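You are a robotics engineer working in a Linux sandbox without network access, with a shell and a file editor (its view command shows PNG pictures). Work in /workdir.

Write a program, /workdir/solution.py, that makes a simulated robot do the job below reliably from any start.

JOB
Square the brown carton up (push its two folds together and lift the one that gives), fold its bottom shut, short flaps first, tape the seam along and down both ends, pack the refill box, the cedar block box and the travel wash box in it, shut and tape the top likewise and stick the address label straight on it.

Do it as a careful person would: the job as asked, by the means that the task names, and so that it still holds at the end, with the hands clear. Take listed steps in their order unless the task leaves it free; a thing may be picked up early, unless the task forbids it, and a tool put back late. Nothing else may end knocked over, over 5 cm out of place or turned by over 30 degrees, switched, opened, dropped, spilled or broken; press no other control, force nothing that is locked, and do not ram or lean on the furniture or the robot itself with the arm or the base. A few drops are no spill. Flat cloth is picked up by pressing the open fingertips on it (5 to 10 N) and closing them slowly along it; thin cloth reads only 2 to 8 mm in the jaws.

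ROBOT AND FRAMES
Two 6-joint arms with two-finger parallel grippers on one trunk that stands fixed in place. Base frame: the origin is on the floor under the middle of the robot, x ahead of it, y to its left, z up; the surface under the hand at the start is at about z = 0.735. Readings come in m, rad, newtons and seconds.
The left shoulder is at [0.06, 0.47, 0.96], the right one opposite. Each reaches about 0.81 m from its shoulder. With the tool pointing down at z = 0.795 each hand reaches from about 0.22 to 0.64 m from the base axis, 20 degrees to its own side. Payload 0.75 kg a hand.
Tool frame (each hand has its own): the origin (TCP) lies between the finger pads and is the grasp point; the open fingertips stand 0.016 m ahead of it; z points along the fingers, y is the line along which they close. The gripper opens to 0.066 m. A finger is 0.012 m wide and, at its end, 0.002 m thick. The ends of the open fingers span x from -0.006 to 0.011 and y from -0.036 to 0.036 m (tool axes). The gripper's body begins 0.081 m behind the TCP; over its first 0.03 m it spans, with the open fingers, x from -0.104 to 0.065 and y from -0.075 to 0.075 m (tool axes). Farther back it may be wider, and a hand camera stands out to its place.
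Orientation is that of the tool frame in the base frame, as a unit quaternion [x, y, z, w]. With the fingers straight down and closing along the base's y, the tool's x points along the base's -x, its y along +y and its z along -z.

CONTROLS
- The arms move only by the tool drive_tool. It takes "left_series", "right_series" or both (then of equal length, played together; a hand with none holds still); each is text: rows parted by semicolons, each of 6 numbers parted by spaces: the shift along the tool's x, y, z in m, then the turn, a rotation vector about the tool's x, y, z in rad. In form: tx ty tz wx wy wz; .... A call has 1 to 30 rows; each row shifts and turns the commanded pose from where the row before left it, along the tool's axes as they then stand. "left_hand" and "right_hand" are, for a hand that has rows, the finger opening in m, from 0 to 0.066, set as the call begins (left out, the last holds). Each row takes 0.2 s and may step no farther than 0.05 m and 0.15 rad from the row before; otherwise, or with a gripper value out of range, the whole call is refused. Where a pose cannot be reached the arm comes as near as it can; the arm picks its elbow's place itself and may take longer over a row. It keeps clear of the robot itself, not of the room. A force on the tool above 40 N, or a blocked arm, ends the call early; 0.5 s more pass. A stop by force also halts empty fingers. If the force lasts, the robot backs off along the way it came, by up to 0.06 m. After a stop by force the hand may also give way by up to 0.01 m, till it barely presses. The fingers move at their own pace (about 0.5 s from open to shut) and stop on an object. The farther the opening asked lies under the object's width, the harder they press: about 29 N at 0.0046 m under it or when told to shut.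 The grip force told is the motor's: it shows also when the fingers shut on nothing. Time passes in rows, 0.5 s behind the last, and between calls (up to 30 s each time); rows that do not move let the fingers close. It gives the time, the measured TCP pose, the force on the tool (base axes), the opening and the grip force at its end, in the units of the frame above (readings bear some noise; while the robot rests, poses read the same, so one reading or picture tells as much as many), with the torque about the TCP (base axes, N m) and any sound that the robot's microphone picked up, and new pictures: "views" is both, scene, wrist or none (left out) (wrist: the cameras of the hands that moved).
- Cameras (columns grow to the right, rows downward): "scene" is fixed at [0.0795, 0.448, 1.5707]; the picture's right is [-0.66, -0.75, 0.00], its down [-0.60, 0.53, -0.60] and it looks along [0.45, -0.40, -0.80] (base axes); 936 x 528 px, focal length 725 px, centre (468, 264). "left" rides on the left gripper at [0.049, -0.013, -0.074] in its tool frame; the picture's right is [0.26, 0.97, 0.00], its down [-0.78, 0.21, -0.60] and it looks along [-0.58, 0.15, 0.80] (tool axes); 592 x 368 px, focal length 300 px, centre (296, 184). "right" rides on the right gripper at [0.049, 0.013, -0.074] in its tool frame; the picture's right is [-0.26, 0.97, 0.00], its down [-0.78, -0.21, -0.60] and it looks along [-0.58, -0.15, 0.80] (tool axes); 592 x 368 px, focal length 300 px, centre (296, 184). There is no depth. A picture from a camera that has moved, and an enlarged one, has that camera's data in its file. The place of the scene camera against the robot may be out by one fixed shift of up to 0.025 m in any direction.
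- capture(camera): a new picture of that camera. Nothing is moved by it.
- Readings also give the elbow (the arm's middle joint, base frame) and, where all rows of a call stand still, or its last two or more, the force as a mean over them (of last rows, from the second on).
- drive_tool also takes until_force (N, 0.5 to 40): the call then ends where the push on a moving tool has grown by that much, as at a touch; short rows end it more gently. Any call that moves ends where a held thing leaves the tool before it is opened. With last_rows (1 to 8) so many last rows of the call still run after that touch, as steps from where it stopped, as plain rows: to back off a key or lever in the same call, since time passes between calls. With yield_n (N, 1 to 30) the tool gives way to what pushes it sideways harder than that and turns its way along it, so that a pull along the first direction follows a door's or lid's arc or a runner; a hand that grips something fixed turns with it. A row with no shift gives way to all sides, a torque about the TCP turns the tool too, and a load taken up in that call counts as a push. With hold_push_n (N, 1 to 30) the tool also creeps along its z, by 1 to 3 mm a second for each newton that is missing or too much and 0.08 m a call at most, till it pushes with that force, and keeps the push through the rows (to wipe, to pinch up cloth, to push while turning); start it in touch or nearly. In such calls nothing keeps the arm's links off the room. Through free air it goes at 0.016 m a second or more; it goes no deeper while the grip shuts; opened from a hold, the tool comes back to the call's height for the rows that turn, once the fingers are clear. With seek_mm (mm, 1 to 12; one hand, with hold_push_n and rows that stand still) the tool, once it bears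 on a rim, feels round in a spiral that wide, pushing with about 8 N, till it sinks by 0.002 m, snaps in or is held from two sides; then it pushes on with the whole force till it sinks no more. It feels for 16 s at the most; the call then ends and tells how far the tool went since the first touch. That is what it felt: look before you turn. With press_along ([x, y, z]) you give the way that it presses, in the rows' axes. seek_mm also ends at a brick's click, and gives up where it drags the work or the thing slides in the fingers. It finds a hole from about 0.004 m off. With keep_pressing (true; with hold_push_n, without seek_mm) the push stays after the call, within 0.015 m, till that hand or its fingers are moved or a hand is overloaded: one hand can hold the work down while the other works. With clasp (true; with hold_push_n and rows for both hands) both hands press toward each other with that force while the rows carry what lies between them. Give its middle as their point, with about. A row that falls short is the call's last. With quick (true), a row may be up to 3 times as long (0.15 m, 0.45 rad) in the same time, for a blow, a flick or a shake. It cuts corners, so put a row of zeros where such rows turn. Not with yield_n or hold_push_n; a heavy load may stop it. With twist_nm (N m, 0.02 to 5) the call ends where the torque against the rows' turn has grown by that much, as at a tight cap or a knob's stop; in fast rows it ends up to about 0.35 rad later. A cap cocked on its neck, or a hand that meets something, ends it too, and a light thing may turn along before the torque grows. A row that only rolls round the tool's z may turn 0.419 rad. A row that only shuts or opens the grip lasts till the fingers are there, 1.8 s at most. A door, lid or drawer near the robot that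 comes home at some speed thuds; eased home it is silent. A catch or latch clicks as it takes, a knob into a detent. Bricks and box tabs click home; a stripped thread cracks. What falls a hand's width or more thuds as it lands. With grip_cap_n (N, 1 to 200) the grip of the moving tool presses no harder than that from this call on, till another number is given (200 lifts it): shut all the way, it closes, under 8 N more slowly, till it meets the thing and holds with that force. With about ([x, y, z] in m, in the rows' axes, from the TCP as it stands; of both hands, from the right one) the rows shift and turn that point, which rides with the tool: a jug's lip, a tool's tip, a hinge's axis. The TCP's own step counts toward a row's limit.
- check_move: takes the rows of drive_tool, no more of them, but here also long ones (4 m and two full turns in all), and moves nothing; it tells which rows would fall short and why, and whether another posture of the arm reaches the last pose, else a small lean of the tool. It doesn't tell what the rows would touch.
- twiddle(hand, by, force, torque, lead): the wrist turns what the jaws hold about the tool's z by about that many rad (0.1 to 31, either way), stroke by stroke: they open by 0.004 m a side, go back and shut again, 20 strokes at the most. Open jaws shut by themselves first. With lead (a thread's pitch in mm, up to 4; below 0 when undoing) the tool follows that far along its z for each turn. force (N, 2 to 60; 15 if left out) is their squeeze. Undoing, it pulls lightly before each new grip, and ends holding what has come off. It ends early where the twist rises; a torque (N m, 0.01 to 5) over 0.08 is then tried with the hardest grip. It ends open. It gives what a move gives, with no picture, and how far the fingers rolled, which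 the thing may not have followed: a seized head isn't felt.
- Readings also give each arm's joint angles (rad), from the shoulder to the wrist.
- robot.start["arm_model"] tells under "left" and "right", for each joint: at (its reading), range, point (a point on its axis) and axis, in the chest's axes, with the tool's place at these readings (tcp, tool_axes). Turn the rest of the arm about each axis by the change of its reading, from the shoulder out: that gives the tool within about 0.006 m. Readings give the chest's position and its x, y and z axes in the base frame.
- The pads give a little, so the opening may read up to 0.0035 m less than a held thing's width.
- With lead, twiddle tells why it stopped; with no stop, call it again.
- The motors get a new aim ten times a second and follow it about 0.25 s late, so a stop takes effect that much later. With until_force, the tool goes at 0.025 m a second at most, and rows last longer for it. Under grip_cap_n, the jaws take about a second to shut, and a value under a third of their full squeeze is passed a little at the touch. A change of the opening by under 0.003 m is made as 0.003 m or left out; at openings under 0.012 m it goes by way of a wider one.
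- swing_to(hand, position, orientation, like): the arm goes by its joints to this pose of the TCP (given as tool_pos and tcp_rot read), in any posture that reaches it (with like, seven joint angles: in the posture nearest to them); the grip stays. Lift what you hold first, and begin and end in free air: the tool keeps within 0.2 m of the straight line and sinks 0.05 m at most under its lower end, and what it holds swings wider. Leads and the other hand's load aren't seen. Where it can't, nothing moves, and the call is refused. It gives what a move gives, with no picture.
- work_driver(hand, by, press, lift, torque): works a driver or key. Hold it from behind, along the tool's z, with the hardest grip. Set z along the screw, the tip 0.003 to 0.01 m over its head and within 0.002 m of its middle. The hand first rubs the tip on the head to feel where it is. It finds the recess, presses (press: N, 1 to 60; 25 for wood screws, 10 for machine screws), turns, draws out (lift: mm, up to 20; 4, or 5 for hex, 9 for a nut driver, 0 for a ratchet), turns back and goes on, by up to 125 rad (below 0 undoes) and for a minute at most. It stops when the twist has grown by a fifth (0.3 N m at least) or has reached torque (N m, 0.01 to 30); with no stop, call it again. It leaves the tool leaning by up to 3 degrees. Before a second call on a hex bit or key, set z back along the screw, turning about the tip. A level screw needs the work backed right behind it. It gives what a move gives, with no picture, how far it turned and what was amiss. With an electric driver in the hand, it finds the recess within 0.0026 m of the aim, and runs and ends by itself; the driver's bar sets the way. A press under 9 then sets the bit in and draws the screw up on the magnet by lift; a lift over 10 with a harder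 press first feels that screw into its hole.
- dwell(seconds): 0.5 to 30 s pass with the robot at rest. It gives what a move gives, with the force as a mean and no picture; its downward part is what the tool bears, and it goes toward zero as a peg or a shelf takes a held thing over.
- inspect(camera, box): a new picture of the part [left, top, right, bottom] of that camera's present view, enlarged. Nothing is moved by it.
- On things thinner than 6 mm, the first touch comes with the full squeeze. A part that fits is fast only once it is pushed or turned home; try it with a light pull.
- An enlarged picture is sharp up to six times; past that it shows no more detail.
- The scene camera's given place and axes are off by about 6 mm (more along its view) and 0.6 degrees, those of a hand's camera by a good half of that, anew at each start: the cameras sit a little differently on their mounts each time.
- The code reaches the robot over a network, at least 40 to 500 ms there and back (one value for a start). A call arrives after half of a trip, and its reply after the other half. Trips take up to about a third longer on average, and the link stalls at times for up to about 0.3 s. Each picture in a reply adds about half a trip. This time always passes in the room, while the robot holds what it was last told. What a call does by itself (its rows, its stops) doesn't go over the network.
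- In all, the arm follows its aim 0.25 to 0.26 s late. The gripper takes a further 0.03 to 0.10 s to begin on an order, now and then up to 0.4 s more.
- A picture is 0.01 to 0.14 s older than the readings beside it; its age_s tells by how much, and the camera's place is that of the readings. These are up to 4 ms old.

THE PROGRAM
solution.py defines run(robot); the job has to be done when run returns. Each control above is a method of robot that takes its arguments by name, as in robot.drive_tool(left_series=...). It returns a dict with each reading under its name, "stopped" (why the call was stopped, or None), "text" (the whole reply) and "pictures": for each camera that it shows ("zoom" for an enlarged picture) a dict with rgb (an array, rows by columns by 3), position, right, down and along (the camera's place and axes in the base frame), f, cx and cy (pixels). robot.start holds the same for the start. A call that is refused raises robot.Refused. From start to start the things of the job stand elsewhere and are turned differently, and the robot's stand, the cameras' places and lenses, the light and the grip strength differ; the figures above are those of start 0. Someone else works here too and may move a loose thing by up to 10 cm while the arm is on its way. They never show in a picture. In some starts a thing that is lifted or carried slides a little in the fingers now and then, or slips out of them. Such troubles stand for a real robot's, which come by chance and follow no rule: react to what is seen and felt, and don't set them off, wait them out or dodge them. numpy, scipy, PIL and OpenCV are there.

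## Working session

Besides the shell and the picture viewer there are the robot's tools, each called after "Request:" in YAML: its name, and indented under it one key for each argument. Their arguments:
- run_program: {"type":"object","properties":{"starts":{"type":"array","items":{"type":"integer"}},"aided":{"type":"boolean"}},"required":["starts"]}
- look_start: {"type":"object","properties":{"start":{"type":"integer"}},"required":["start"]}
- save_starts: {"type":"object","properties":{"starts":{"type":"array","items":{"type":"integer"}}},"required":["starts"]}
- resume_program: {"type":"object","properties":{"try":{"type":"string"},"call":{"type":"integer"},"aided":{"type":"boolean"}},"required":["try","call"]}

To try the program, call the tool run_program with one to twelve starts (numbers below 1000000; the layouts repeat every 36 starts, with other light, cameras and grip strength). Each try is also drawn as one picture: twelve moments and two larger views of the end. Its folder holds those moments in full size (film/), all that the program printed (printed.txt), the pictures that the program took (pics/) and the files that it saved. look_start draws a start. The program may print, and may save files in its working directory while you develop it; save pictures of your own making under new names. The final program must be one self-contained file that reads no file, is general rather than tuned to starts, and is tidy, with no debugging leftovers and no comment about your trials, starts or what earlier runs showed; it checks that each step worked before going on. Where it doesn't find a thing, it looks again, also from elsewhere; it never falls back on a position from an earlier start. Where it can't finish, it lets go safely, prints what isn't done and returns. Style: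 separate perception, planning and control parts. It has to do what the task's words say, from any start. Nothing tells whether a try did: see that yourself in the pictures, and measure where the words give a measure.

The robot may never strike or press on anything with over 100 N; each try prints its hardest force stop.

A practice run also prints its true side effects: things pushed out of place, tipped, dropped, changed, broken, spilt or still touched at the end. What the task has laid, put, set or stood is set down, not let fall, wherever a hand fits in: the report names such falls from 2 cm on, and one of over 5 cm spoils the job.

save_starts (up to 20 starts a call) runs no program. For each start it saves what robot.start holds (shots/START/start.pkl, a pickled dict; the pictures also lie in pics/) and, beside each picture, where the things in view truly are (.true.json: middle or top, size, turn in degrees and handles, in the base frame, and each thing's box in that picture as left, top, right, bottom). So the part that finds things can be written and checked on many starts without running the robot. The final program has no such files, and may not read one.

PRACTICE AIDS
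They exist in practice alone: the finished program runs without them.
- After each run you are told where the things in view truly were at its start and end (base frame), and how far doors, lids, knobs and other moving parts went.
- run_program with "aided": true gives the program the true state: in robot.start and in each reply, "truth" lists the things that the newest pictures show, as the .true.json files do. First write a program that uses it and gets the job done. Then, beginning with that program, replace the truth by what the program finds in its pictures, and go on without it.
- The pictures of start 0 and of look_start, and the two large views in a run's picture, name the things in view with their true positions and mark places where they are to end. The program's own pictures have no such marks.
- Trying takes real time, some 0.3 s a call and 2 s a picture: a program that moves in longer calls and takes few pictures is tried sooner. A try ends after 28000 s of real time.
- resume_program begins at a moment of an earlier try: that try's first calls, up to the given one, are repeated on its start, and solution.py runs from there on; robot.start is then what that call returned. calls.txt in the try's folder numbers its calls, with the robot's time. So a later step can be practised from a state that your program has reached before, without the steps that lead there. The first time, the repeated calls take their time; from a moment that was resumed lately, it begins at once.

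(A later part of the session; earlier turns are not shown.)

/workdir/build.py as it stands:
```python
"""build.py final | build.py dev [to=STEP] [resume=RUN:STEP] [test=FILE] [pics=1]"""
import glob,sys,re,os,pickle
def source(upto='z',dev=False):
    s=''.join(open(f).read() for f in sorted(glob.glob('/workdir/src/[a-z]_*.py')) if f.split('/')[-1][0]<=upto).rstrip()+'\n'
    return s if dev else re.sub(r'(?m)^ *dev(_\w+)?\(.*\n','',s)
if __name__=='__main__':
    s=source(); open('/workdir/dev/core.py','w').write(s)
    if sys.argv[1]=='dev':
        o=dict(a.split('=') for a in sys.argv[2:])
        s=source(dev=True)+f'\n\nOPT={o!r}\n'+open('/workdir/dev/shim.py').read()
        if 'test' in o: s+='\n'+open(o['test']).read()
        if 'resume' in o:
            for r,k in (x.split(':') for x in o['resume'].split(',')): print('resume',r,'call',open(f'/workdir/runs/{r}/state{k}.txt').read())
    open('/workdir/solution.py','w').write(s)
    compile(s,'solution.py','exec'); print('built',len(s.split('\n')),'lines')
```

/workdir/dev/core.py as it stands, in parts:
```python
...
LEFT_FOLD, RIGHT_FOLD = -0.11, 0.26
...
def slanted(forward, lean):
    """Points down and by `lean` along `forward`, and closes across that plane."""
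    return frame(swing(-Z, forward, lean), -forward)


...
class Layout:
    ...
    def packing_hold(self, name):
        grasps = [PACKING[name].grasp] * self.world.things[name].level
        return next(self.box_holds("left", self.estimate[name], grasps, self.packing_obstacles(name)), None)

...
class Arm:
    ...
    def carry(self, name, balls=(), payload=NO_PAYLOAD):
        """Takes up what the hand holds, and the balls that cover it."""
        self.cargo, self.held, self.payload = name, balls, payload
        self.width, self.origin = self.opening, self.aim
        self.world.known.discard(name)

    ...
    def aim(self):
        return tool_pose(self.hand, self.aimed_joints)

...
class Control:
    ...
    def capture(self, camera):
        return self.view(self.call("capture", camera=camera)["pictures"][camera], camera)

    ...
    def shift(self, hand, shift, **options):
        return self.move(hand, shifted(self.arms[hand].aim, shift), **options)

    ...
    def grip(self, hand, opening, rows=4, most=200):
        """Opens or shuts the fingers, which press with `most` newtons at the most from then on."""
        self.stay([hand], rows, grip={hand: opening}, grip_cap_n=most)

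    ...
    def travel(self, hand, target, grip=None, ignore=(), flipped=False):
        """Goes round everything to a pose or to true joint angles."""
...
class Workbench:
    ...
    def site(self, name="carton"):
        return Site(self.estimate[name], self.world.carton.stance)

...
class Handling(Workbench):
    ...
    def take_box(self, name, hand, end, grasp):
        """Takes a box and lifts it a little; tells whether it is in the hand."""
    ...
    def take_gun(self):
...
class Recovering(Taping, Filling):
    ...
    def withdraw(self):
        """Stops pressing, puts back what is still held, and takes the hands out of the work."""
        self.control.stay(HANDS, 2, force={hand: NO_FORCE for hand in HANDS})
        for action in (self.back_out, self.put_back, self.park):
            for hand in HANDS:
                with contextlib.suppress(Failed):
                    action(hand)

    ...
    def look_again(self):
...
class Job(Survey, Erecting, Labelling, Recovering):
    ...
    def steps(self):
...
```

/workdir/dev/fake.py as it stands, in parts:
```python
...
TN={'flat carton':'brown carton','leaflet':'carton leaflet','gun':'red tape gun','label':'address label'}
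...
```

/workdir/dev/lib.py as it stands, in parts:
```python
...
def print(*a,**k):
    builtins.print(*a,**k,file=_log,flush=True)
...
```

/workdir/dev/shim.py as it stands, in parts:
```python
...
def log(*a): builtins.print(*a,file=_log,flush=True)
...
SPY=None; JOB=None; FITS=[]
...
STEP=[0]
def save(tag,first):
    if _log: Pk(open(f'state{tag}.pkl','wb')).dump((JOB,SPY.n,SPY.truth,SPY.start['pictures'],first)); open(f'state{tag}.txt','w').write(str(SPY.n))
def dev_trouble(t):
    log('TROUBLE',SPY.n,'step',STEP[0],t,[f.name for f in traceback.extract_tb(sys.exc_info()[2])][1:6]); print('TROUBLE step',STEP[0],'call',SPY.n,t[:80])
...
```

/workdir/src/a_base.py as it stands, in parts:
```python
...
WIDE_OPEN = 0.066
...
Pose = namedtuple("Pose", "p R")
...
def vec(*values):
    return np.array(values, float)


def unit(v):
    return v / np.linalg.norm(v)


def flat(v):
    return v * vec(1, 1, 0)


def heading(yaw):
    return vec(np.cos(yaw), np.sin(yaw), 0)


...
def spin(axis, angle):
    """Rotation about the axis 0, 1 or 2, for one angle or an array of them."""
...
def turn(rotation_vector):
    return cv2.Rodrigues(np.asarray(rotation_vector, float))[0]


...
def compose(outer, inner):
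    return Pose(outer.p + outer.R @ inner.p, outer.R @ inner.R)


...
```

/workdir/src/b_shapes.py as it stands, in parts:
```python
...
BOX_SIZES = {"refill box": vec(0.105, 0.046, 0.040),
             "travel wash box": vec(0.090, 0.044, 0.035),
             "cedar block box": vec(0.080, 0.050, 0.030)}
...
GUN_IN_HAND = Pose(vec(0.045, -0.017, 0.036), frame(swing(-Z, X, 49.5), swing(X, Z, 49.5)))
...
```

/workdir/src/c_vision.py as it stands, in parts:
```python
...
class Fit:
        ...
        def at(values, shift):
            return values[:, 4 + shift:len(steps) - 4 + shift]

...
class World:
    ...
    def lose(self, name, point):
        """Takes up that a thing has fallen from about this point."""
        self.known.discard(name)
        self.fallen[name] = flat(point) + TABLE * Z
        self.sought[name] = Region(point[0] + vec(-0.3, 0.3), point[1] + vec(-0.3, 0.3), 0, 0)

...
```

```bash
                place = self.box_place(name, hand, end, grasp)
''','''        obstacles = self.planner.obstacles([name])
        grasps = [grasp._replace(rise=self.world.things[name].rise) for grasp in MOVING_GRASPS]
        for hand in HANDS:
            holds = list(self.box_holds(hand, self.estimate[name], grasps, obstacles))
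            for end, grasp in holds[::len(holds) // 10 + 1]:
                place = self.box_place(name, hand, end, grasp._replace(rise=0))
''')
sub(P,'''# How a box goes in: its grasp, the rail's place along the carton, and the height of what it rests on.
Packing = namedtuple("Packing", "grasp rail floor")
PACKING = {"refill box": Packing(Grasp(-5, 0, -0.025), -0.022, 0.008),
           "travel wash box": Packing(Grasp(22, 0, 0.008), 0.012, 0.008),
           "cedar block box": Packing(Grasp(15, 0, 0), -0.028, 0.048)}''','''# How a box goes in: its grasp, the place of the gripper's rail along the carton, and the boxes that it rests on.
Packing = namedtuple("Packing", "grasp rail upon")
PACKING = {"refill box": Packing(Grasp(-5, 0, -0.025), -0.022, ()),
           "travel wash box": Packing(Grasp(22, 0, 0.008), 0.012, ()),
           "cedar block box": Packing(Grasp(15, 0, 0), -0.028, ("refill box", "travel wash box"))}''')
sub(P,'LABEL_ACROSS = 0.019, 0.1, -0.035','LABEL_ACROSS = 0.019, 0.1, -0.033')

# ---------------- steps
G='g_steps.py'
sub(G,'''        self.gun_home, self.gun_in_hand = None, GUN_IN_HAND
        self.packed, self.joined = [], set()
''','''        self.gun_home, self.gun_in_hand, self.gun_hung_from = None, GUN_IN_HAND, None
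        self.packed, self.packed_anyhow, self.label_laid = set(), False, False
        self.stroked, self.joined = set(), set()
''')
swap(G,'class Survey(Workbench):','class Handling','''class Survey(Workbench):
    def survey_views(self, distance):
        self.park("left")
        for hand, spots in SURVEY_SPOTS.items():
            for spot in spots:
                yield self.eyes.look(hand, TABLE_PATCH + vec(*spot, TABLE), 1, distance)
            self.park(hand)
        yield self.control.capture("scene")

    def survey(self):
        """Finds all things, and learns the errors of the arms and the cameras from the clearest sightings first."""
        pictures = self.control.robot.start["pictures"]
        if not self.world.known:
            for hand in HANDS:
                self.world.find_fingers(self.control.view(pictures[hand], hand), self.arms[hand].opening)
            self.eyes.examine(self.control.view(pictures["scene"], "scene"), REGIONS, least=GOOD)
        for distance in (0.33, 0.37, 0.41):
            sightings = [(view, self.eyes.examine(view, REGIONS, least=GOOD, may_have_moved=view.camera in HANDS))
                         for view in self.survey_views(distance)]
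            for view, found in sightings:
                found |= self.world.known & {"leaflet"}
                self.world.forget_play(view)
                self.eyes.examine(view, [name for name in REGIONS if name not in found],
                                  may_have_moved=view.camera in HANDS)
            if set(self.world.sought) <= {"leaflet"}:
                self.gun_home = self.estimate["gun"]
                return
        raise Failed("not found: " + ", ".join(sorted(self.world.sought)))


''')
sub(G,'''        middle, forward = vec(*state()[:2], TABLE + size[2] / 2), heading(state()[2])
''','''        middle, forward = vec(*state()[:2], TABLE + self.world.things[name].height), heading(state()[2])
''')
sub(G,'''        self.estimate.set(name, place, [0.004, 0.004, 0.05])
        self.set_down(hand, box_pose(place, grasp))
''','''        box = self.world.things[name]
        self.world.things[name] = box.resting(box.rest)
        self.estimate.set(name, place, vec(0.004, 0.004, 0.05) * (1 if box.level else 3))
        self.set_down(hand, box_pose(place, grasp._replace(rise=0)))
''')
sub(G,'''        for _ in range(4):
            self.approach("right", "gun", lambda: shifted(gun_grasp(self.world.place("gun")), 0.06 * Z), grip=0.055)
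            pose''','''        for attempt in range(4):
            expected = self.estimate["gun"]
            self.approach("right", "gun", lambda: shifted(gun_grasp(self.world.place("gun")), 0.06 * Z), grip=0.055)
            if not attempt and not self.gun_is_at(expected, 0.03):
                self.gun_home = self.estimate["gun"]
            pose''')
sub(G,'''    def take_gun(self):
        """Takes the gun by its handle and lifts it a little."""''','''    def gun_is_at(self, state, tolerance):
        error = self.estimate["gun"] - state
        return np.hypot(np.hypot(*error[:2]), 0.1 * wrap(error[2])) < tolerance

    def take_gun(self):
        """Takes the gun by its handle and lifts it a little. Where someone has moved it to is its new home."""''')
sub(G,'''    def make_room(self):
        """Clears the places where the carton is going to be worked on."""
        place = self.layout.gun_place(self.gun_home, "bottom up")
        if np.linalg.norm(place - self.gun_home) > 1e-3:
            self.take_gun()
            self.lay_gun(place)
''','''    def put_gun_back(self):
        place = self.layout.gun_place(self.gun_home)
        self.control.travel("right", shifted(gun_grasp(self.world.things["gun"].pose(place)), 0.22 * Z - 0.03 * Y))
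        self.lay_gun(place)

    def make_room(self):
        """Clears the places where the carton is going to be worked on."""
        place = self.layout.gun_place(self.gun_home)
        if np.linalg.norm(place - self.gun_home) > 1e-3 and not self.gun_is_at(place, 0.008):
            self.take_gun()
            self.lay_gun(self.layout.gun_place(self.gun_home))
''')
swap(G,'''    def put_gun_back(self):
        place = self.layout.gun_place(self.gun_home, self''','    def taped_spots','')
sub(G,'''        self.eyes.examine(self.eyes.zoom(self.world.corners("carton")), ["carton"])
''','')
sub(G,'''        control.sounds.clear()
        self.tape_far_end''','''        control.sounds.clear()
        self.stroked.add(site.stance)
        self.tape_far_end''')
swap(G,'    def tape(self):','class Filling','''    def is_taped(self):
        """Tells whether tape shows all along the seam and on both ends, and takes up how the flaps stand."""
        taped = self.taped_spots()
        if taped[1:-1].sum() > 4:
            self.joined.add(self.world.carton.stance)
            self.expect_flaps((90, 90), 91, 0.02)
        else:
            self.expect_flaps((54, 54), 91, 0.15)
        if not taped.all():
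            self.eyes.locate("carton", "left")
        return taped.all()

    def tape(self):
        if self.world.carton.stance in self.stroked and self.is_taped():
            return
        for _ in range(3):
            self.fold_long_flaps()
            self.fetch_gun()
            self.hold_long_flaps()
            self.run_tape()
            if self.is_taped():
                return
        raise Failed("the tape does not stick all along the seam")


''')
sub(G,'''        grasp, rail, floor = PACKING[name]
        lean, along = max(grasp.lean, 12), max(rail, -0.02)
''','''        grasp, rail, upon = PACKING[name]
        lean, along = max(grasp.lean, 12), max(rail, -0.02)
        floor = 0.008 + max([0] + [2 * self.world.things[other].height + 0.002 for other in upon])
''')
swap(G,'        control.move("left", tips_over(0.04, lean, along), speed=0.01)','        dev("floor"','''        if self.packed_anyhow:
            control.lower_onto("left", tips_over(0.012))
        else:
            control.move("left", tips_over(0.04, lean, along), speed=0.01)
            control.move("left", tips_over(0.03), speed=0.01, turning=0.06)
            control.move("left", tips_over(0.012), speed=0.005)
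''')
swap(G,'        control.move("left", [tips_over(0.05), site','class Labelling','''        control.move("left", [shifted(arm.aim, 0.038 * Z), site.inside(31, lean, along, 0.2),
                              site.inside(31, lean, along, 0.36)], speed=0.015, hold=1)
        self.expect_flaps((0, 0), 0)
        self.eyes.locate("carton", "left")
        if not self.is_packed(name):
            self.world.lose(name, site.centre)
            if self.eyes.search(name):
                raise Failed(f"the {name} lies beside the carton")
            self.world.stop_seeking(name)
        self.packed.add(name)

    def is_packed(self, name):
        """Tells whether a box shows in the open carton; from straight above, glare may hide its colour."""
        for tilt in (0, 18, -18):
            site = self.site()
            view = self.eyes.look("left", site.area((-0.09, 0.09), (-0.05, 0.05)) + 0.1 * Z, distance=0.26,
                                  side=swing(Z, -site.along, tilt))
            self.eyes.examine(view, ["carton"], may_have_moved=False)
            dev("packed", name, [self.world.seen_inside(view, other) for other in PACKING], box_truth(name, site))
            if self.world.seen_inside(view, name) > 0.06:
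                return True
        return False


''')
swap(G,'class Labelling(Workbench):',None,'''class Labelling(Workbench):
    def take_label(self, hold):
        """Pinches the label's free edge, peels it off the feeder and brings it over the carton."""
        control, arm = self.control, self.arms["right"]
        slope = np.tan(np.radians(hold.pitch))

        def pose(depth, height):
            return label_grasp(self.world.place("label"), hold, depth, height)

        self.approach("right", "label", lambda: pose(-0.02, 0.06), grip=0.03, flipped=hold.flipped)
        control.move("right", pose(-0.015, 0.02 * slope), speed=0.015)
        control.settle("right")
        control.move("right", pose(LABEL_DEPTH, -0.003 * slope), speed=0.008)
        control.settle("right")
        control.move("right", pose(LABEL_DEPTH, 0.018 * slope), grip=0, speed=0.002, hold=4)
        dev("label", hold, arm.opening, arm.squeeze)
        arm.carry("label", [vec(0, 0, 0.04, 0.05), vec(0, 0, 0.08, 0.06)])
        self.world.known.add("label")
        control.move("right", [pose(0.002, 0.005 + 0.018 * slope), pose(-0.008, 0.025)], speed=0.004)
        control.move("right", [pose(-0.008, 0.06), pose(0, LABEL_LIFT)], speed=0.008)
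        dev_zoom(arm.tips, 0.15)
        control.travel("right", self.site().label_hold(hold, 0, 0.15))
        self.estimate.loosen("label", [0.004, 0.004, 0.04])
        if self.eyes.examine(self.eyes.zoom(self.world.corners("label")), ["label"], least=GOOD, may_have_moved=False):
            arm.carry(None)
            raise Failed("the label stayed on the feeder")

    def dab(self, site, along):
        pose = site.astride_seam(along, LABEL_ACROSS, 0.002, 28)
        self.control.move("left", [shifted(pose, 0.02 * Z), pose], speed=0.01)
        self.control.stay(["left"], 3, force={"left": -8 * Z})

    def lift_finger(self):
        self.control.stay(["left"], 1, force={"left": NO_FORCE})
        self.control.shift("left", 0.02 * Z)

    def lay_label(self, hold):
        """Lowers the label's far end onto the carton, has the left hand stick that down, and lets go."""
        control = self.control
        self.approach("left", "carton", lambda: self.site().astride_seam(-0.11, LABEL_ACROSS, 0.07, 28), grip=0)
        site = self.site()
        control.travel("right", site.label_hold(hold, 0, 0.15))
        control.move("right", site.label_hold(hold, -0.022, 0.09))
        control.settle("right")
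        stops = (-0.022, 0.07), (-0.01, 0.05), (-0.004, 0.035), (0, 0.02), (0, 0.013)
        control.move("right", [site.label_hold(hold, *stop) for stop in stops], speed=0.005)
        self.arms["right"].carry(None)
        self.label_laid = True
        self.estimate.set("stuck label", np.r_[site.at(0, LABEL_ACROSS, 0)[:2], site.state[2]], [0.015, 0.015, 0.15])
        self.dab(site, -0.04)
        dev_zoom(site.at(0, 0, 0.15), 0.15)
        control.grip("right", 0.01, 3)
        control.move("right", site.label_hold(hold, 0.03, 0.016), speed=0.005)
        control.move("right", site.label_hold(hold, 0.05, 0.08))
        self.park("right")
        self.lift_finger()

    def stick_label(self):
        if self.label_laid:
            self.approach("left", "carton", lambda: self.site().astride_seam(-0.04, LABEL_ACROSS, 0.07, 28), grip=0)
        else:
            if not self.arms["right"].cargo:
                self.eyes.locate("carton", "right")
                self.label_hold = self.layout.label_hold()
                self.take_label(self.label_hold)
            self.lay_label(self.label_hold)
        site = self.site()
        for along in (0, 0.04):
            self.dab(site, along)
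            self.lift_finger()
        self.control.shift("left", 0.07 * Z - 0.03 * site.along)
        self.check_label()

    def check_label(self):
        self.world.known.add("stuck label")
        try:
            self.eyes.locate("stuck label", "left")
        except Failed:
            self.world.known.discard("stuck label")
            self.label_laid = False
            raise
        self.eyes.examine(self.control.capture("left"), ["carton"], may_have_moved=False)
        askew = np.degrees(wrap(self.estimate["stuck label"][2] - self.estimate["carton"][2], np.pi))
        dev("stuck", self.site().local(self.world.place("stuck label").p), askew, box_truth("address label", self.site()))
        if abs(askew) > 10:
            raise Failed(f"the label sticks {abs(askew):.0f} degrees askew")


''')
sub(G,'''        self.packed, self.packed_anyhow, self.label_laid = set(), False, False
''','''        self.packed, self.packed_anyhow = set(), False
        self.label_hold, self.label_laid = None, False
''')
sub(G,'''            return self.eyes.locate("carton", "left")
''','''            self.eyes.locate("carton", "left")
            return
''',0)

# ---------------- job
J='z_job.py'
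swap(J,'\n\nclass Recovering','    def withdraw','''class Recovering(Taping, Filling):
    """What is done between a step that went wrong and its next attempt."""

''')
swap(J,'    def put_back(self','class Job(','''    def put_back(self, hand):
        arm = self.arms[hand]
        if arm.cargo == "gun" and self.gun_hung_from:
            self.lay_hanging_gun(*self.gun_hung_from)
        elif arm.cargo == "gun":
            self.put_gun_back()
        elif arm.cargo not in (None, "label"):
            self.set_down(hand, arm.origin)

    def look_again(self):
        """Finds out how the carton now stands and where fallen things lie, and brings the gun back to its place."""
        if "carton" in self.world.known and self.world.carton.stance != "lying":
            loose_flaps = (self.estimate["carton"][4:] > 0.1) & (self.world.carton.stance not in self.joined)
            self.estimate.loosen("carton", np.r_[0.015, 0.015, 0.1, 0.05, 0.3 * loose_flaps])
            for hand in HANDS[::-1]:
                if not self.arms[hand].cargo:
                    self.eyes.locate("carton", hand)
                    self.park(hand)
        for name in sorted(self.world.fallen):
            self.find_fallen(name)
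        if self.gun_home is not None:
            self.restore_gun()

    def find_fallen(self, name):
        if name in PACKING and self.world.carton.stance == "upright" and self.is_packed(name):
            self.world.stop_seeking(name)
            self.packed.add(name)
            self.packed_anyhow = True
        elif not self.eyes.search(name):
            raise Failed(f"the {name} has fallen and is not to be found")

    def restore_gun(self):
        for _ in range(6):
            gun, place = self.world.things["gun"], self.layout.gun_place(self.gun_home)
            dev("restore", gun.rest, gun.level, self.estimate["gun"], place)
            if gun.level and gun.rest == 0 and (self.gun_is_at(place, 0.02) or self.gun_is_at(self.gun_home, 0.02)):
                return
            if abs(gun.attitude[2, 2]) < 0.5:
                self.topple_gun()
            elif self.layout.can_take_gun():
                home = self.gun_home
                self.take_gun()
                self.gun_home = home
                self.control.shift("right", 0.12 * Z)
                self.put_gun_back()
            else:
                self.rehang_gun(place)
            if "gun" in self.world.fallen:
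                self.find_fallen("gun")
            self.park("right")
        raise Failed("the tape gun could not be brought back to its place")

    def topple_gun(self):
        hand, poses = self.layout.toppling()
        self.control.travel(hand, poses[0], grip=0)
        self.control.settle(hand)
        self.world.lose("gun", self.world.place("gun").p)
        self.control.move(hand, poses[1:], speed=0.01)

    def rehang_gun(self, place):
        """Lifts the gun by the end of its handle until it hangs, and lays it down at a place on its proper side."""
        control, arm = self.control, self.arms["right"]
        take, lift, lay = self.layout.hang_holds(place)

        def gun():
            return self.world.things["gun"].own_axes(self.estimate["gun"])

        control.travel("right", shifted(hang_grasp(gun(), take), 0.08 * Z), grip=0.05)
        control.stay(["right"], 1)
        self.eyes.examine(control.capture("right"), ["gun"], may_have_moved=False)
        control.move("right", shifted(hang_grasp(gun(), take), 0.05 * Z))
        control.settle("right")
        if control.move("right", hang_grasp(gun(), take), speed=0.015):
            control.settle("right")
            control.grip("right", 0, 5)
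        dev("hang", take, lay, lift, arm.opening)
        if not self.holds("right", GUN_HANDLE):
            control.grip("right", 0.05)
            control.shift("right", 0.08 * Z)
            self.world.lose("gun", gun().p)
            return
        arm.carry("gun", [np.r_[-depth * Z @ arm.aim.R, radius] for depth, radius in HANGING_BALLS], HANGING_PAYLOAD)
        self.gun_hung_from = gun(), take
        control.shift("right", lift, speed=0.015)
        dev_zoom(arm.tips - 0.15 * Z, 0.3)
        self.lay_hanging_gun(tape_gun().own_axes(place), lay)

    def lay_hanging_gun(self, gun, hold):
        """Stands the hanging gun on its roller and lowers the handle in an arc."""
        control, arm = self.control, self.arms["right"]
        control.travel("right", shifted(hang_grasp(gun, hold, 90), 0.05 * Z))
        control.settle("right")
        control.move("right", hang_grasp(gun, hold, 90), speed=0.008)
        dev_zoom(arm.tips - 0.15 * Z, 0.3)
        arm.payload = HANGING_PAYLOAD._replace(weight=2.5)
        control.move("right", [hang_grasp(gun, hold, angle) for angle in range(80, -1, -10)], speed=0.015)
        arm.carry(None)
        self.gun_hung_from = None
        self.world.lose("gun", gun.p)
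        control.grip("right", 0.05)
        control.shift("right", 0.13 * Z)


''')
sub(F,'''GUN_PAYLOAD = Payload(5, GUN_IN_HAND.p + 0.01 * GUN_IN_HAND.R[:, 0], ROLLER_IN_HAND)
''','''GUN_PAYLOAD = Payload(5, GUN_IN_HAND.p + 0.01 * GUN_IN_HAND.R[:, 0], ROLLER_IN_HAND)
HANGING_PAYLOAD = Payload(5, ZERO, ZERO)
''')
sub(F,'NO_PAYLOAD = Payload(0, np.zeros(3), np.zeros(3))','NO_PAYLOAD = Payload(0, ZERO, ZERO)')
sub(P,'''HANG_POINT, HANG_LENGTH = vec(-0.122, -0.017, 0), 0.2755
''','''HANG_POINT, HANG_LENGTH = vec(-0.122, -0.017, 0), 0.2755
HANGING_BALLS = (0.06, 0.05), (0.15, 0.08), (0.235, 0.055)
''')
sub(G,'''                arm.carry("gun", GUN_BALLS, GUN_PAYLOAD)
''','''                arm.carry("gun", GUN_BALLS, GUN_PAYLOAD)
                self.gun_hung_from = None
''')
E
python3 tmp/e1.py && cat >> dev/shim.py <<'E'
def dev_guess(w,view,gs):
    if not gs: log(SPY.n,'  guess none'); FITS.clear(); return
    n=gs[0].thing.name; t=SPY.truth.get(TN.get(n,n))
    log(SPY.n,'  guess',' | '.join('%s %.2f %s'%(getattr(g.thing,'rest',getattr(g.thing,'stance','')),g.share,(g.estimate[n][:6]*vec(1000,1000,57.3,57.3,57.3,1000)).round().astype(int)) for g in gs[:3]),'T',t and (t['centre'],t['yaw'],t['tilt']))
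    if _log:
        im=np.clip(view.rgb,0,255).astype(np.uint8).copy(); g=gs[0]; pose=w.camera_pose(view,g.estimate)
        for part in g.thing.parts(g.estimate[n]): cv2.polylines(im,[cv2.convexHull(np.clip(view.project(pose,part)[0],-9e3,9e3).astype(np.int32))],True,(0,255,0),1)
        os.makedirs('fits',exist_ok=True); cv2.imwrite(f'fits/{SPY.n:04d}_guess.jpg',im[...,::-1])
    FITS.clear()
E
python3 - <<'E'
p='/workdir/dev/shim.py'; s=open(p).read()
s=s.replace("""{f[-1][3]:.2f}{e}")""","""{max(x[3] for x in f):.2f}{e}")""")
open(p,'w').write(s)
E
python3 build.py final && cat dev/fake.py
```

```text
built 2856 lines
"""kinematic dry run with faked senses: python3 dev/fake.py START..."""
import sys,pickle,time,traceback; sys.path.insert(0,'/workdir'); import build; exec(build.source())
T=pickle.load(open('/workdir/tmp/truth0.pkl','rb'))
TN={'flat carton':'brown carton','leaflet':'carton leaflet','gun':'red tape gun','label':'address label'}
DEF={'gun':[.38,-.45,-1.2],'leaflet':[.76,0,-1.57],'refill box':[.35,.42,0],'cedar block box':[.56,.44,0]}
class Fake:
    class Refused(Exception): pass
    def __init__(s,n):
        s.start=pickle.load(open(f'/workdir/shots/{n}/start.pkl','rb')); s.r=dict(s.start); s.t=0; s.n=0; s.bad={}
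        s.P={h:Pose(np.array(s.r[h+'_tool_pos']),Rotation.from_quat(s.r[h+'_tcp_rot']).as_matrix()) for h in HANDS}
    def put(s,h,P,near=None):
        s.P[h]=P; q=nearest_posture(h,P,np.delete(s.r[h+'_joint angles'] if near is None else near,2))
        s.r[h+'_tool_pos']=P.p.tolist(); s.r[h+'_tcp_rot']=Rotation.from_matrix(P.R).as_quat().tolist(); s.r[h+'_joint angles']=np.insert(q,2,0).tolist()
    def out(s,text=''): s.n+=1; return dict(s.r,text=text,stopped=None,time=s.t)
    def swing_to(s,hand,position,orientation,like): s.put(hand,Pose(np.array(position),Rotation.from_quat(orientation).as_matrix()),like); s.t+=1.6; return s.out()
    def drive_tool(s,**k):
        for h in HANDS:
            if h+'_series' in k:
                rows=[np.array(r.split(),float) for r in k[h+'_series'].split(';')]; assert len(rows)<=30
                for r in rows:
                    assert np.linalg.norm(r[:3])<=0.05 and np.linalg.norm(r[3:])<=0.15
                    P=s.P[h]; s.put(h,Pose(P.p+P.R@r[:3],P.R@turn(r[3:])))
            if h+'_hand' in k: s.r[h+'_grip_width']=max(k[h+'_hand'],0.003); s.r[h+'_grasp_force']=25
        s.t+=0.2*len(rows)+0.5; return s.out('heard: rip, rip, snap')
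    def dwell(s,seconds): return s.out()
def where():
    return '/'.join(f.name for f in traceback.extract_stack() if f.name not in('<module>','where','note','play','move','move_both','stay','shift','grip','<lambda>','dry'))[-40:]
def dry(n):
    F=Fake(n); job=Job(F); w=job.world
    for k in REGIONS:
        t=T[n].get(TN.get(k,k)); w.estimate.set(k,[*t['centre'][:2],np.radians(t['yaw']+90*(k=='label'))] if t and 'centre' in t else DEF[k],[.002]*3); w.known.add(k)
    w.sought={}
    Control.view=Control.capture=lambda *a: None; World.find_fingers=lambda *a: True; Eyes.zoom=lambda *a: None
    Eyes.examine=lambda s,v,names: set(names); Control.touch_down=Control.settle=lambda *a,**k: None
    Handling.holds=lambda *a: True
    World.seen_inside=lambda *a: 1; World.seam_is_shut=World.find_held_gun=lambda *a: True; World.tape_contrast=lambda *a: dict.fromkeys(range(13),1)
    Arm.push=property(lambda s: 6*heading(WORK_SPOT['upright'][2])*(1 if (s.aim.R@ROLLER_IN_HAND+s.aim.p)[0]<0.35 else -1))
    if not hasattr(Taping,'_rp'):
        Taping._rp=Taping.roller_place
        def rp(s,site):
            r=s._rp(site); return r+vec(0.02*(r[2]<0.028 and r[0]>0.09),0,0.02*(-0.113<r[0]<0))
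        Taping.roller_place=rp
    for nm in ('is_packed','has_label'):
        setattr(Job,nm,lambda *a: True)
    if not hasattr(Erecting,'_of'): Erecting._of=Erecting.open_folds; Control._play=Control.play
    Erecting.open_folds=lambda s,*a: s._of(*a) or True
    Control.command_for=None; Arm.command_for=lambda s,g,w,f: tool_pose(s.hand,g)
    def note(key,v):
        key=(where(),key); F.bad[key]=min(F.bad.get(key,9),v)
    def play(s,goals,*a,**k):
        for h,qs in goals.items():
            Q=np.vstack([s.arms[h].goal]+list(qs)); P=tool_pose(h,Q); o=s.arms[OTHER[h]]
            m=min(joint_margin(q) for q in Q[1:])
            if m<0.05: note(h[0]+' joint',m)
            r=np.linalg.norm(chain(h,Q[1:])[1]-SHOULDER[h],axis=1).max()
            if r>0.597: note(h[0]+' reach',-r)
            if np.abs(np.diff(Q,axis=0)).max()>0.45: note(h[0]+' jump',-np.abs(np.diff(Q,axis=0)).max())
            c,rad=arm_balls(h,Q[1:],s.arms[h].opening,s.arms[h].held); Qo=np.array(goals[o.hand]) if o.hand in goals else o.goal[None]; c2,r2=arm_balls(o.hand,Qo,o.opening)
            d=(np.linalg.norm(c[:,:,None]-c2[:,None],axis=-1)-rad[:,None]-r2).min()
            if d<0.02: note('arms',d)
            d=room(h,c,rad,FURNITURE[1:]).min()
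            if d<0.01: note(h[0]+' platform',d)
            ob=[x for x in s.planner.obstacles(['carton','flat carton'])[3:]]
            d=room(h,c,rad,ob).min()
            if d<0.005 and not any(x in where() for x in('_box','_gun','take_label','dab')): note(h[0]+' thing',d)
        return s._play(goals,*a,**k)
    Control.play=play
    t=time.time()
    for name,step in job.steps():
        try: step()
        except Failed as e: print(n,'FAILED',name,e,where()); break
    print(n,'gun',(1000*(w.estimate['gun']-job.gun_home)).round(),'calls',F.n,'t',int(F.t),'cpu',int(time.time()-t),'; '.join(f'{a} {b} {v:.3f}' for (a,b),v in F.bad.items()))
for n in (map(int,sys.argv[1:]) if len(sys.argv)>1 else range(36)): dry(n)
```

```bash
cd /workdir && sed -i 's/Eyes.examine=lambda s,v,names: set(names);/Eyes.examine=lambda s,v,names,**k: set() if k.get("least") and len(names)==1 else set(names); World.forget_play=lambda *a: None; Control.check_hold=lambda *a: None;/; s/Control.view=Control.capture=lambda \*a: None;/Control.view=Control.capture=lambda *a: namedtuple("V","camera")("left");/' dev/fake.py && python3 dev/fake.py 3 7 2>&1 | cut -c1-300
cat > tmp/t_drop.py <<'E'
def test(job,steps):
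    rnd=np.random.default_rng(int(1e4*abs(SPY.start['pictures']['scene']['position'][0])))
    c=job.control
    def truth(n):
        SPY.capture(camera='scene'); t=SPY.truth.get(TN.get(n,n)); log(SPY.n,'TRUTH',n,t and (t['centre'],t['yaw'],t['tilt'],t['at']-SPY.n)); return t
    def recover(n,then):
        job.withdraw(); truth(n); save(f'T{SPY.n}',STEP[0]+1)
        for _ in range(3):
            try: job.look_again(); then(); break
            except Failed as e: dev_trouble(str(e)); job.withdraw()
        t=truth(n); print('after',n,t and (t['centre'],t['yaw'],t['tilt']))
    def drop_gun(roll,height):
        def f():
            a=job.arms['right']; job.take_gun(); c.shift('right',height*Z)
            g=compose(a.aim,GUN_IN_HAND); mid=vec(0.36,-0.33,a.aim.p[2]); R=turn(rnd.uniform(-.6,.6)*Z)@turn(np.radians(roll)*unit(flat(g.R[:,0])))
            try: c.travel('right',Pose(mid,R@a.aim.R))
            except Failed as e: log('no travel',e)
            a.carry(None); job.world.lose('gun',a.tips); c.grip('right',WIDE_OPEN,6); log('DROP gun',roll,height)
            recover('gun',lambda:None)
        return f
    def drop_box(name,roll):
        def f():
            a=job.arms['left']; hold=job.layout.packing_hold(name)
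            if not job.take_box(name,'left',*hold): return
            s=job.site('flat carton'); p=s.at(LEFT_FOLD+rnd.uniform(-.03,.02),rnd.uniform(-.1,.1),0.13)
            c.travel('left',Pose(p,slanted(heading(rnd.uniform(-1.2,0.3)),20)@spin(0,np.radians(roll))))
            a.carry(None); job.world.lose(name,a.tips); c.grip('left',WIDE_OPEN,4); log('DROP',name,roll)
            recover(name,job.make_room)
        return f
    n=list(BOX_SIZES); k=rnd.integers(3)
    return steps[:2]+[('box',drop_box(n[k],50)),('box',drop_box(n[k-1],0)),('gun',drop_gun(rnd.choice([-70,70]),0.14)),('gun',drop_gun(rnd.choice([-45,45,0]),0.28))]
E
python3 build.py dev test=tmp/t_drop.py
```

```text
3 gun [ 0. -0.  0.] calls 502 t 842 cpu 11 fold_short_flaps/push_short_flaps arms 0.008; e/run_tape/tape_seam/roll_on_top/roll_to arms 0.010; tape/run_tape/tape_seam/roll_to r reach -0.606; tape/run_tape/tape_near_end/roll_to r reach -0.604; tape/run_tape/put_gun_back/travel arms 0.018; turn_over/mo
7 gun [ 0. -0.  0.] calls 515 t 861 cpu 12 fold_short_flaps/push_short_flaps arms 0.008; e/run_tape/tape_seam/roll_on_top/roll_to arms 0.010; tape/run_tape/tape_seam/roll_to r reach -0.606; tape/run_tape/tape_near_end/roll_to r reach -0.604; turn_over/move_clasp r platform -0.004; turn_over/release_
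built 3082 lines
```

Request:
run_program:
  starts: [101,114,127,140]
  aided: true

```text
start 101: the program ran to its end; ended at 569 s after 296 calls; force stops 1, the hardest at 44 N; side effects: none; picture: runs/091_start101/film.png
truly, at the start (base frame, m): brown carton middle [0.496, 0.019, 0.737], turned -112.0 degrees; refill box middle [0.421, 0.364, 0.755], turned -174.0 degrees; brown carton inside top [0.441, 0.041, 0.813], turned -112.0 degrees; cedar block box middle [0.361, 0.221, 0.75], turned 99.0 degrees; travel wash box middle [0.596, 0.287, 0.752], turned 93.0 degrees; address label middle [0.572, -0.32, 0.81], turned -93.0 degrees; brown carton left bottom flap middle [0.416, 0.089, 0.743], turned to 0.0 degrees (shut 90.0, open 0.0); brown carton front bottom flap middle [0.399, 0.057, 0.737], turned to 0.0 degrees (shut 90.0, open 0.0); brown carton left wall middle [0.509, 0.051, 0.743], turned to 2.0 degrees (shut 90.0, open 0.0); brown carton back bottom flap middle [0.344, -0.082, 0.746], turned to 0.0 degrees (shut 90.0, open 0.0); brown carton back wall middle [0.44, -0.12, 0.746], turned to 178.0 degrees (shut 90.0, open 0.0); brown carton left top flap middle [0.602, 0.014, 0.743], turned to 0.0 degrees (shut 90.0, open 0.0); brown carton front top flap middle [0.592, -0.02, 0.737], turned to 0.0 degrees (shut 90.0, open 0.0); brown carton back top flap middle [0.537, -0.159, 0.746], turned to 0.0 degrees (shut 90.0, open 0.0)
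truly, at the end (base frame, m): brown carton middle [0.495, 0.018, 0.737], turned -112.0 degrees; refill box middle [0.421, 0.364, 0.755], turned -174.0 degrees; brown carton inside top [0.44, 0.04, 0.813], turned -112.0 degrees; cedar block box middle [0.352, 0.242, 0.75], turned 166.0 degrees; travel wash box middle [0.59, 0.185, 0.752], turned 165.0 degrees; address label middle [0.572, -0.32, 0.81], turned -93.0 degrees; red tape gun middle [0.358, -0.581, 0.762], turned -94.0 degrees
truly, parts that move: brown carton left bottom flap turns from 90 (shut) to 0 (open) degrees: 0 at the start, 0 to 0 on the way, -0 at the end; brown carton front bottom flap turns from 90 (shut) to 0 (open) degrees: 0 at the start, 0 to 0.1 on the way, 0.1 at the end; brown carton left wall turns from 90 (shut) to 0 (open) degrees: 2 at the start, 2 to 2 on the way, 2 at the end; brown carton back bottom flap turns from 90 (shut) to 0 (open) degrees: 0 at the start, 0 to 0 on the way, -0 at the end; brown carton back wall turns from 90 (shut) to 0 (open) degrees: 178 at the start, 178 to 178 on the way, 178 at the end; brown carton left top flap turns from 90 (shut) to 0 (open) degrees: 0 at the start, 0 to 0.1 on the way, 0.1 at the end; brown carton front top flap turns from 90 (shut) to 0 (open) degrees: 0 at the start, 0 to 0.1 on the way, 0.1 at the end; brown carton back top flap turns from 90 (shut) to 0 (open) degrees: 0 at the start, 0 to 0 on the way, 0 at the end
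TROUBLE step 2 call 47 the left arm cannot take the pose it needs
after cedar block box ([0.352, 0.242, 0.75], 166.0, 0)
after travel wash box ([0.59, 0.185, 0.752], 165.0, 0)
TROUBLE step 4 call 227 the gun has fallen and is not to be found
TROUBLE step 4 call 260 the tape gun stands where it cannot be pushed over
TROUBLE step 4 call 263 the tape gun stands where it cannot be pushed over
after gun ([0.356, -0.592, 0.784], -126.0, 90)
TROUBLE step 5 call 274 the right hand was stopped on its way
TROUBLE step 5 call 280 the tape gun stands where it cannot be pushed over
TROUBLE step 5 call 284 the tape gun stands where it cannot be pushed over
TROUBLE step 5 call 288 the tape gun stands where it cannot be pushed over
TROUBLE step 5 call 292 the tape gun stands where it cannot be pushed over
FAILED 5 gun the tape gun stands where it cannot be pushed over

start 114: the program ran to its end; ended at 439 s after 271 calls; force stops 0; side effects: none; picture: runs/091_start114/film.png
truly, at the start (base frame, m): refill box middle [0.293, 0.401, 0.755], turned -87.0 degrees; brown carton inside top [0.295, 0.123, 0.813], turned -103.0 degrees; cedar block box middle [0.543, 0.263, 0.75], turned 95.0 degrees; travel wash box middle [0.43, 0.377, 0.752], turned 159.0 degrees; address label middle [0.509, -0.293, 0.81], turned -91.0 degrees; brown carton back wall middle [0.319, -0.036, 0.746], turned to 178.0 degrees (shut 90.0, open 0.0); brown carton back top flap middle [0.42, -0.06, 0.746], turned to 0.0 degrees (shut 90.0, open 0.0); brown carton back bottom flap middle [0.218, -0.013, 0.746], turned to 0.0 degrees (shut 90.0, open 0.0); brown carton front top flap middle [0.455, 0.086, 0.737], turned to 0.0 degrees (shut 90.0, open 0.0); brown carton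 left wall middle [0.362, 0.144, 0.743], turned to 2.0 degrees (shut 90.0, open 0.0); brown carton left top flap middle [0.459, 0.121, 0.743], turned to 0.0 degrees (shut 90.0, open 0.0); brown carton front bottom flap middle [0.252, 0.133, 0.737], turned to 0.0 degrees (shut 90.0, open 0.0); brown carton left bottom flap middle [0.264, 0.167, 0.743], turned to 0.0 degrees (shut 90.0, open 0.0); label feeder middle [0.535, -0.294, 0.772], turned -91.0 degrees; carton leaflet middle [0.732, -0.048, 0.868], turned -90.0 degrees
truly, at the end (base frame, m): brown carton middle [0.353, 0.109, 0.737], turned -103.0 degrees; refill box middle [0.293, 0.401, 0.755], turned -87.0 degrees; brown carton inside top [0.295, 0.123, 0.813], turned -103.0 degrees; cedar block box middle [0.541, 0.261, 0.75], turned 179.0 degrees; travel wash box middle [0.286, 0.296, 0.752], turned -178.0 degrees; address label middle [0.509, -0.293, 0.81], turned -91.0 degrees; red tape gun middle [0.335, -0.409, 0.764], turned -88.0 degrees
truly, parts that move: brown carton back wall turns from 90 (shut) to 0 (open) degrees: 178 at the start, 178 to 178 on the way, 178 at the end; brown carton back top flap turns from 90 (shut) to 0 (open) degrees: 0 at the start, 0 to 0 on the way, 0 at the end; brown carton back bottom flap turns from 90 (shut) to 0 (open) degrees: 0 at the start, 0 to 0 on the way, 0 at the end; brown carton front top flap turns from 90 (shut) to 0 (open) degrees: 0 at the start, 0 to 0 on the way, 0 at the end; brown carton left wall turns from 90 (shut) to 0 (open) degrees: 2 at the start, 2 to 2 on the way, 2 at the end; brown carton left top flap turns from 90 (shut) to 0 (open) degrees: 0 at the start, 0 to 0 on the way, 0 at the end; brown carton front bottom flap turns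 from 90 (shut) to 0 (open) degrees: 0 at the start, 0 to 0.1 on the way, 0.1 at the end; brown carton left bottom flap turns from 90 (shut) to 0 (open) degrees: 0 at the start, 0 to 0.3 on the way, 0.3 at the end
after cedar block box ([0.541, 0.261, 0.75], 179.0, 0)
after travel wash box ([0.286, 0.296, 0.752], -178.0, 0)
after gun ([0.335, -0.399, 0.764], -87.0, 0)
after gun ([0.335, -0.409, 0.764], -88.0, 0)
ALL DONE

start 127: the program ran to its end; ended at 389 s after 222 calls; force stops 0; side effects: parcel refills on the floor; parcel refills was dropped, not set down; refill box was let fall 81 cm into its place; picture: runs/091_start127/film.png
truly, at the start (base frame, m): brown carton middle [0.369, 0.004, 0.737], turned -66.0 degrees; refill box middle [0.346, 0.313, 0.755], turned -72.0 degrees; brown carton inside top [0.315, -0.02, 0.814], turned -66.0 degrees; cedar block box middle [0.453, 0.318, 0.75], turned -54.0 degrees; travel wash box middle [0.586, 0.024, 0.752], turned -86.0 degrees; address label middle [0.596, -0.401, 0.81], turned -74.0 degrees; brown carton back bottom flap middle [0.334, -0.175, 0.746], turned to 0.0 degrees (shut 90.0, open 0.0); brown carton back wall middle [0.429, -0.133, 0.746], turned to 178.0 degrees (shut 90.0, open 0.0); brown carton front bottom flap middle [0.274, -0.038, 0.737], turned to 0.0 degrees (shut 90.0, open 0.0); brown carton left top flap middle [0.447, 0.076, 0.744], turned to 0.0 degrees (shut 90.0, open 0.0); brown carton left bottom flap middle [0.264, -0.004, 0.744], turned to 0.0 degrees (shut 90.0, open 0.0); brown carton left wall middle [0.355, 0.036, 0.744], turned to 2.0 degrees (shut 90.0, open 0.0); brown carton front top flap middle [0.464, 0.046, 0.737], turned to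 0.0 degrees (shut 90.0, open 0.0); brown carton back top flap middle [0.524, -0.092, 0.746], turned to 0.0 degrees (shut 90.0, open 0.0); red tape gun middle [0.429, -0.415, 0.764], turned -79.0 degrees
truly, at the end (base frame, m): brown carton middle [0.37, 0.002, 0.737], turned -66.0 degrees; refill box middle [0.334, 0.204, 0.023], turned 161.0 degrees; brown carton inside top [0.315, -0.022, 0.814], turned -66.0 degrees; cedar block box middle [0.453, 0.318, 0.75], turned -54.0 degrees; travel wash box middle [0.578, 0.162, 0.752], turned -73.0 degrees; address label middle [0.596, -0.401, 0.81], turned -74.0 degrees; red tape gun middle [0.43, -0.415, 0.764], turned -79.0 degrees
truly, parts that move: brown carton back bottom flap turns from 90 (shut) to 0 (open) degrees: 0 at the start, 0 to 0.5 on the way, 0.5 at the end; brown carton back wall turns from 90 (shut) to 0 (open) degrees: 178 at the start, 178 to 178 on the way, 178 at the end; brown carton front bottom flap turns from 90 (shut) to 0 (open) degrees: 0 at the start, 0 to 0 on the way, 0 at the end; brown carton left top flap turns from 90 (shut) to 0 (open) degrees: 0 at the start, 0 to 0 on the way, 0 at the end; brown carton left bottom flap turns from 90 (shut) to 0 (open) degrees: 0 at the start, 0 to 0.4 on the way, 0.4 at the end; brown carton left wall turns from 90 (shut) to 0 (open) degrees: 2 at the start, 2 to 2 on the way, 2 at the end; brown carton front top flap turns from 90 (shut) to 0 (open) degrees: 0 at the start, 0 to 0.2 on the way, 0.2 at the end; brown carton back top flap turns from 90 (shut) to 0 (open) degrees: 0 at the start, 0 to 0 on the way, 0 at the end
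TROUBLE step 2 call 67 the refill box slipped out of the hand
TROUBLE step 2 call 140 the refill box has fallen and is not to be found
TROUBLE step 2 call 179 the refill box has fallen and is not to be found
TROUBLE step 2 call 218 the refill box has fallen and is not to be found
after refill box ([0.334, 0.204, 0.023], 161.0, 90)
CRASH 3 box TypeError('Value after * must be an iterable, not NoneType')

start 140: the program ran to its end; ended at 1047 s after 637 calls; force stops 0; side effects: none; picture: runs/091_start140/film.png
truly, at the start (base frame, m): refill box middle [0.307, 0.405, 0.755], turned -79.0 degrees; brown carton inside top [0.266, 0.039, 0.814], turned -68.0 degrees; cedar block box middle [0.598, 0.28, 0.75], turned 174.0 degrees; travel wash box middle [0.564, 0.071, 0.752], turned 167.0 degrees; address label middle [0.507, -0.379, 0.81], turned -77.0 degrees; brown carton left top flap middle [0.401, 0.132, 0.744], turned to 0.0 degrees (shut 90.0, open 0.0); brown carton left wall middle [0.308, 0.094, 0.744], turned to 2.0 degrees (shut 90.0, open 0.0); brown carton front top flap middle [0.417, 0.101, 0.737], turned to 0.0 degrees (shut 90.0, open 0.0); brown carton back bottom flap middle [0.281, -0.116, 0.746], turned to 0.1 degrees (shut 90.0, open 0.0); brown carton back wall middle [0.377, -0.077, 0.746], turned to 178.0 degrees (shut 90.0, open 0.0); brown carton left bottom flap middle [0.215, 0.057, 0.744], turned to 0.0 degrees (shut 90.0, open 0.0); brown carton front bottom flap middle [0.225, 0.023, 0.737], turned to 0.0 degrees (shut 90.0, open 0.0); brown carton back top flap middle [0.474, -0.038, 0.746], turned to 0.0 degrees (shut 90.0, open 0.0); red tape gun middle [0.345, -0.354, 0.764], turned -75.0 degrees
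truly, at the end (base frame, m): refill box middle [0.306, 0.302, 0.755], turned -106.0 degrees; brown carton inside top [0.266, 0.039, 0.813], turned -68.0 degrees; cedar block box middle [0.321, 0.463, 0.75], turned 120.0 degrees; travel wash box middle [0.444, 0.318, 0.752], turned 180.0 degrees; address label middle [0.507, -0.379, 0.81], turned -77.0 degrees; red tape gun middle [0.289, -0.42, 0.762], turned -83.0 degrees
truly, parts that move: brown carton left top flap turns from 90 (shut) to 0 (open) degrees: 0 at the start, 0 to 0 on the way, 0 at the end; brown carton left wall turns from 90 (shut) to 0 (open) degrees: 2 at the start, 2 to 2 on the way, 2 at the end; brown carton front top flap turns from 90 (shut) to 0 (open) degrees: 0 at the start, 0 to 0.1 on the way, 0.1 at the end; brown carton back bottom flap turns from 90 (shut) to 0 (open) degrees: 0.1 at the start, 0.1 to 0.5 on the way, 0.5 at the end; brown carton back wall turns from 90 (shut) to 0 (open) degrees: 178 at the start, 178 to 178 on the way, 178 at the end; brown carton left bottom flap turns from 90 (shut) to 0 (open) degrees: 0 at the start, 0 to 0.3 on the way, 0.1 at the end; brown carton front bottom flap turns from 90 (shut) to 0 (open) degrees: 0 at the start, 0 to 0.2 on the way, 0.1 at the end; brown carton back top flap turns from 90 (shut) to 0 (open) degrees: 0 at the start, 0 to 0 on the way, 0 at the end
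TROUBLE step 2 call 145 the left hand was stopped on its way
after refill box ([0.306, 0.302, 0.755], -106.0, 0)
after cedar block box ([0.321, 0.463, 0.75], 120.0, 0)
TROUBLE step 4 call 302 the gun has fallen and is not to be found
TROUBLE step 4 call 359 the gun has fallen and is not to be found
TROUBLE step 4 call 407 the gun has fallen and is not to be found
after gun ([0.289, -0.42, 0.762], -83.0, 176)
TROUBLE step 5 call 437 the gun is not to be found
TROUBLE step 5 call 486 the gun has fallen and is not to be found
TROUBLE step 5 call 535 the gun has fallen and is not to be found
TROUBLE step 5 call 575 the gun has fallen and is not to be found
TROUBLE step 5 call 633 the gun has fallen and is not to be found
FAILED 5 gun the gun has fallen and is not to be found
```

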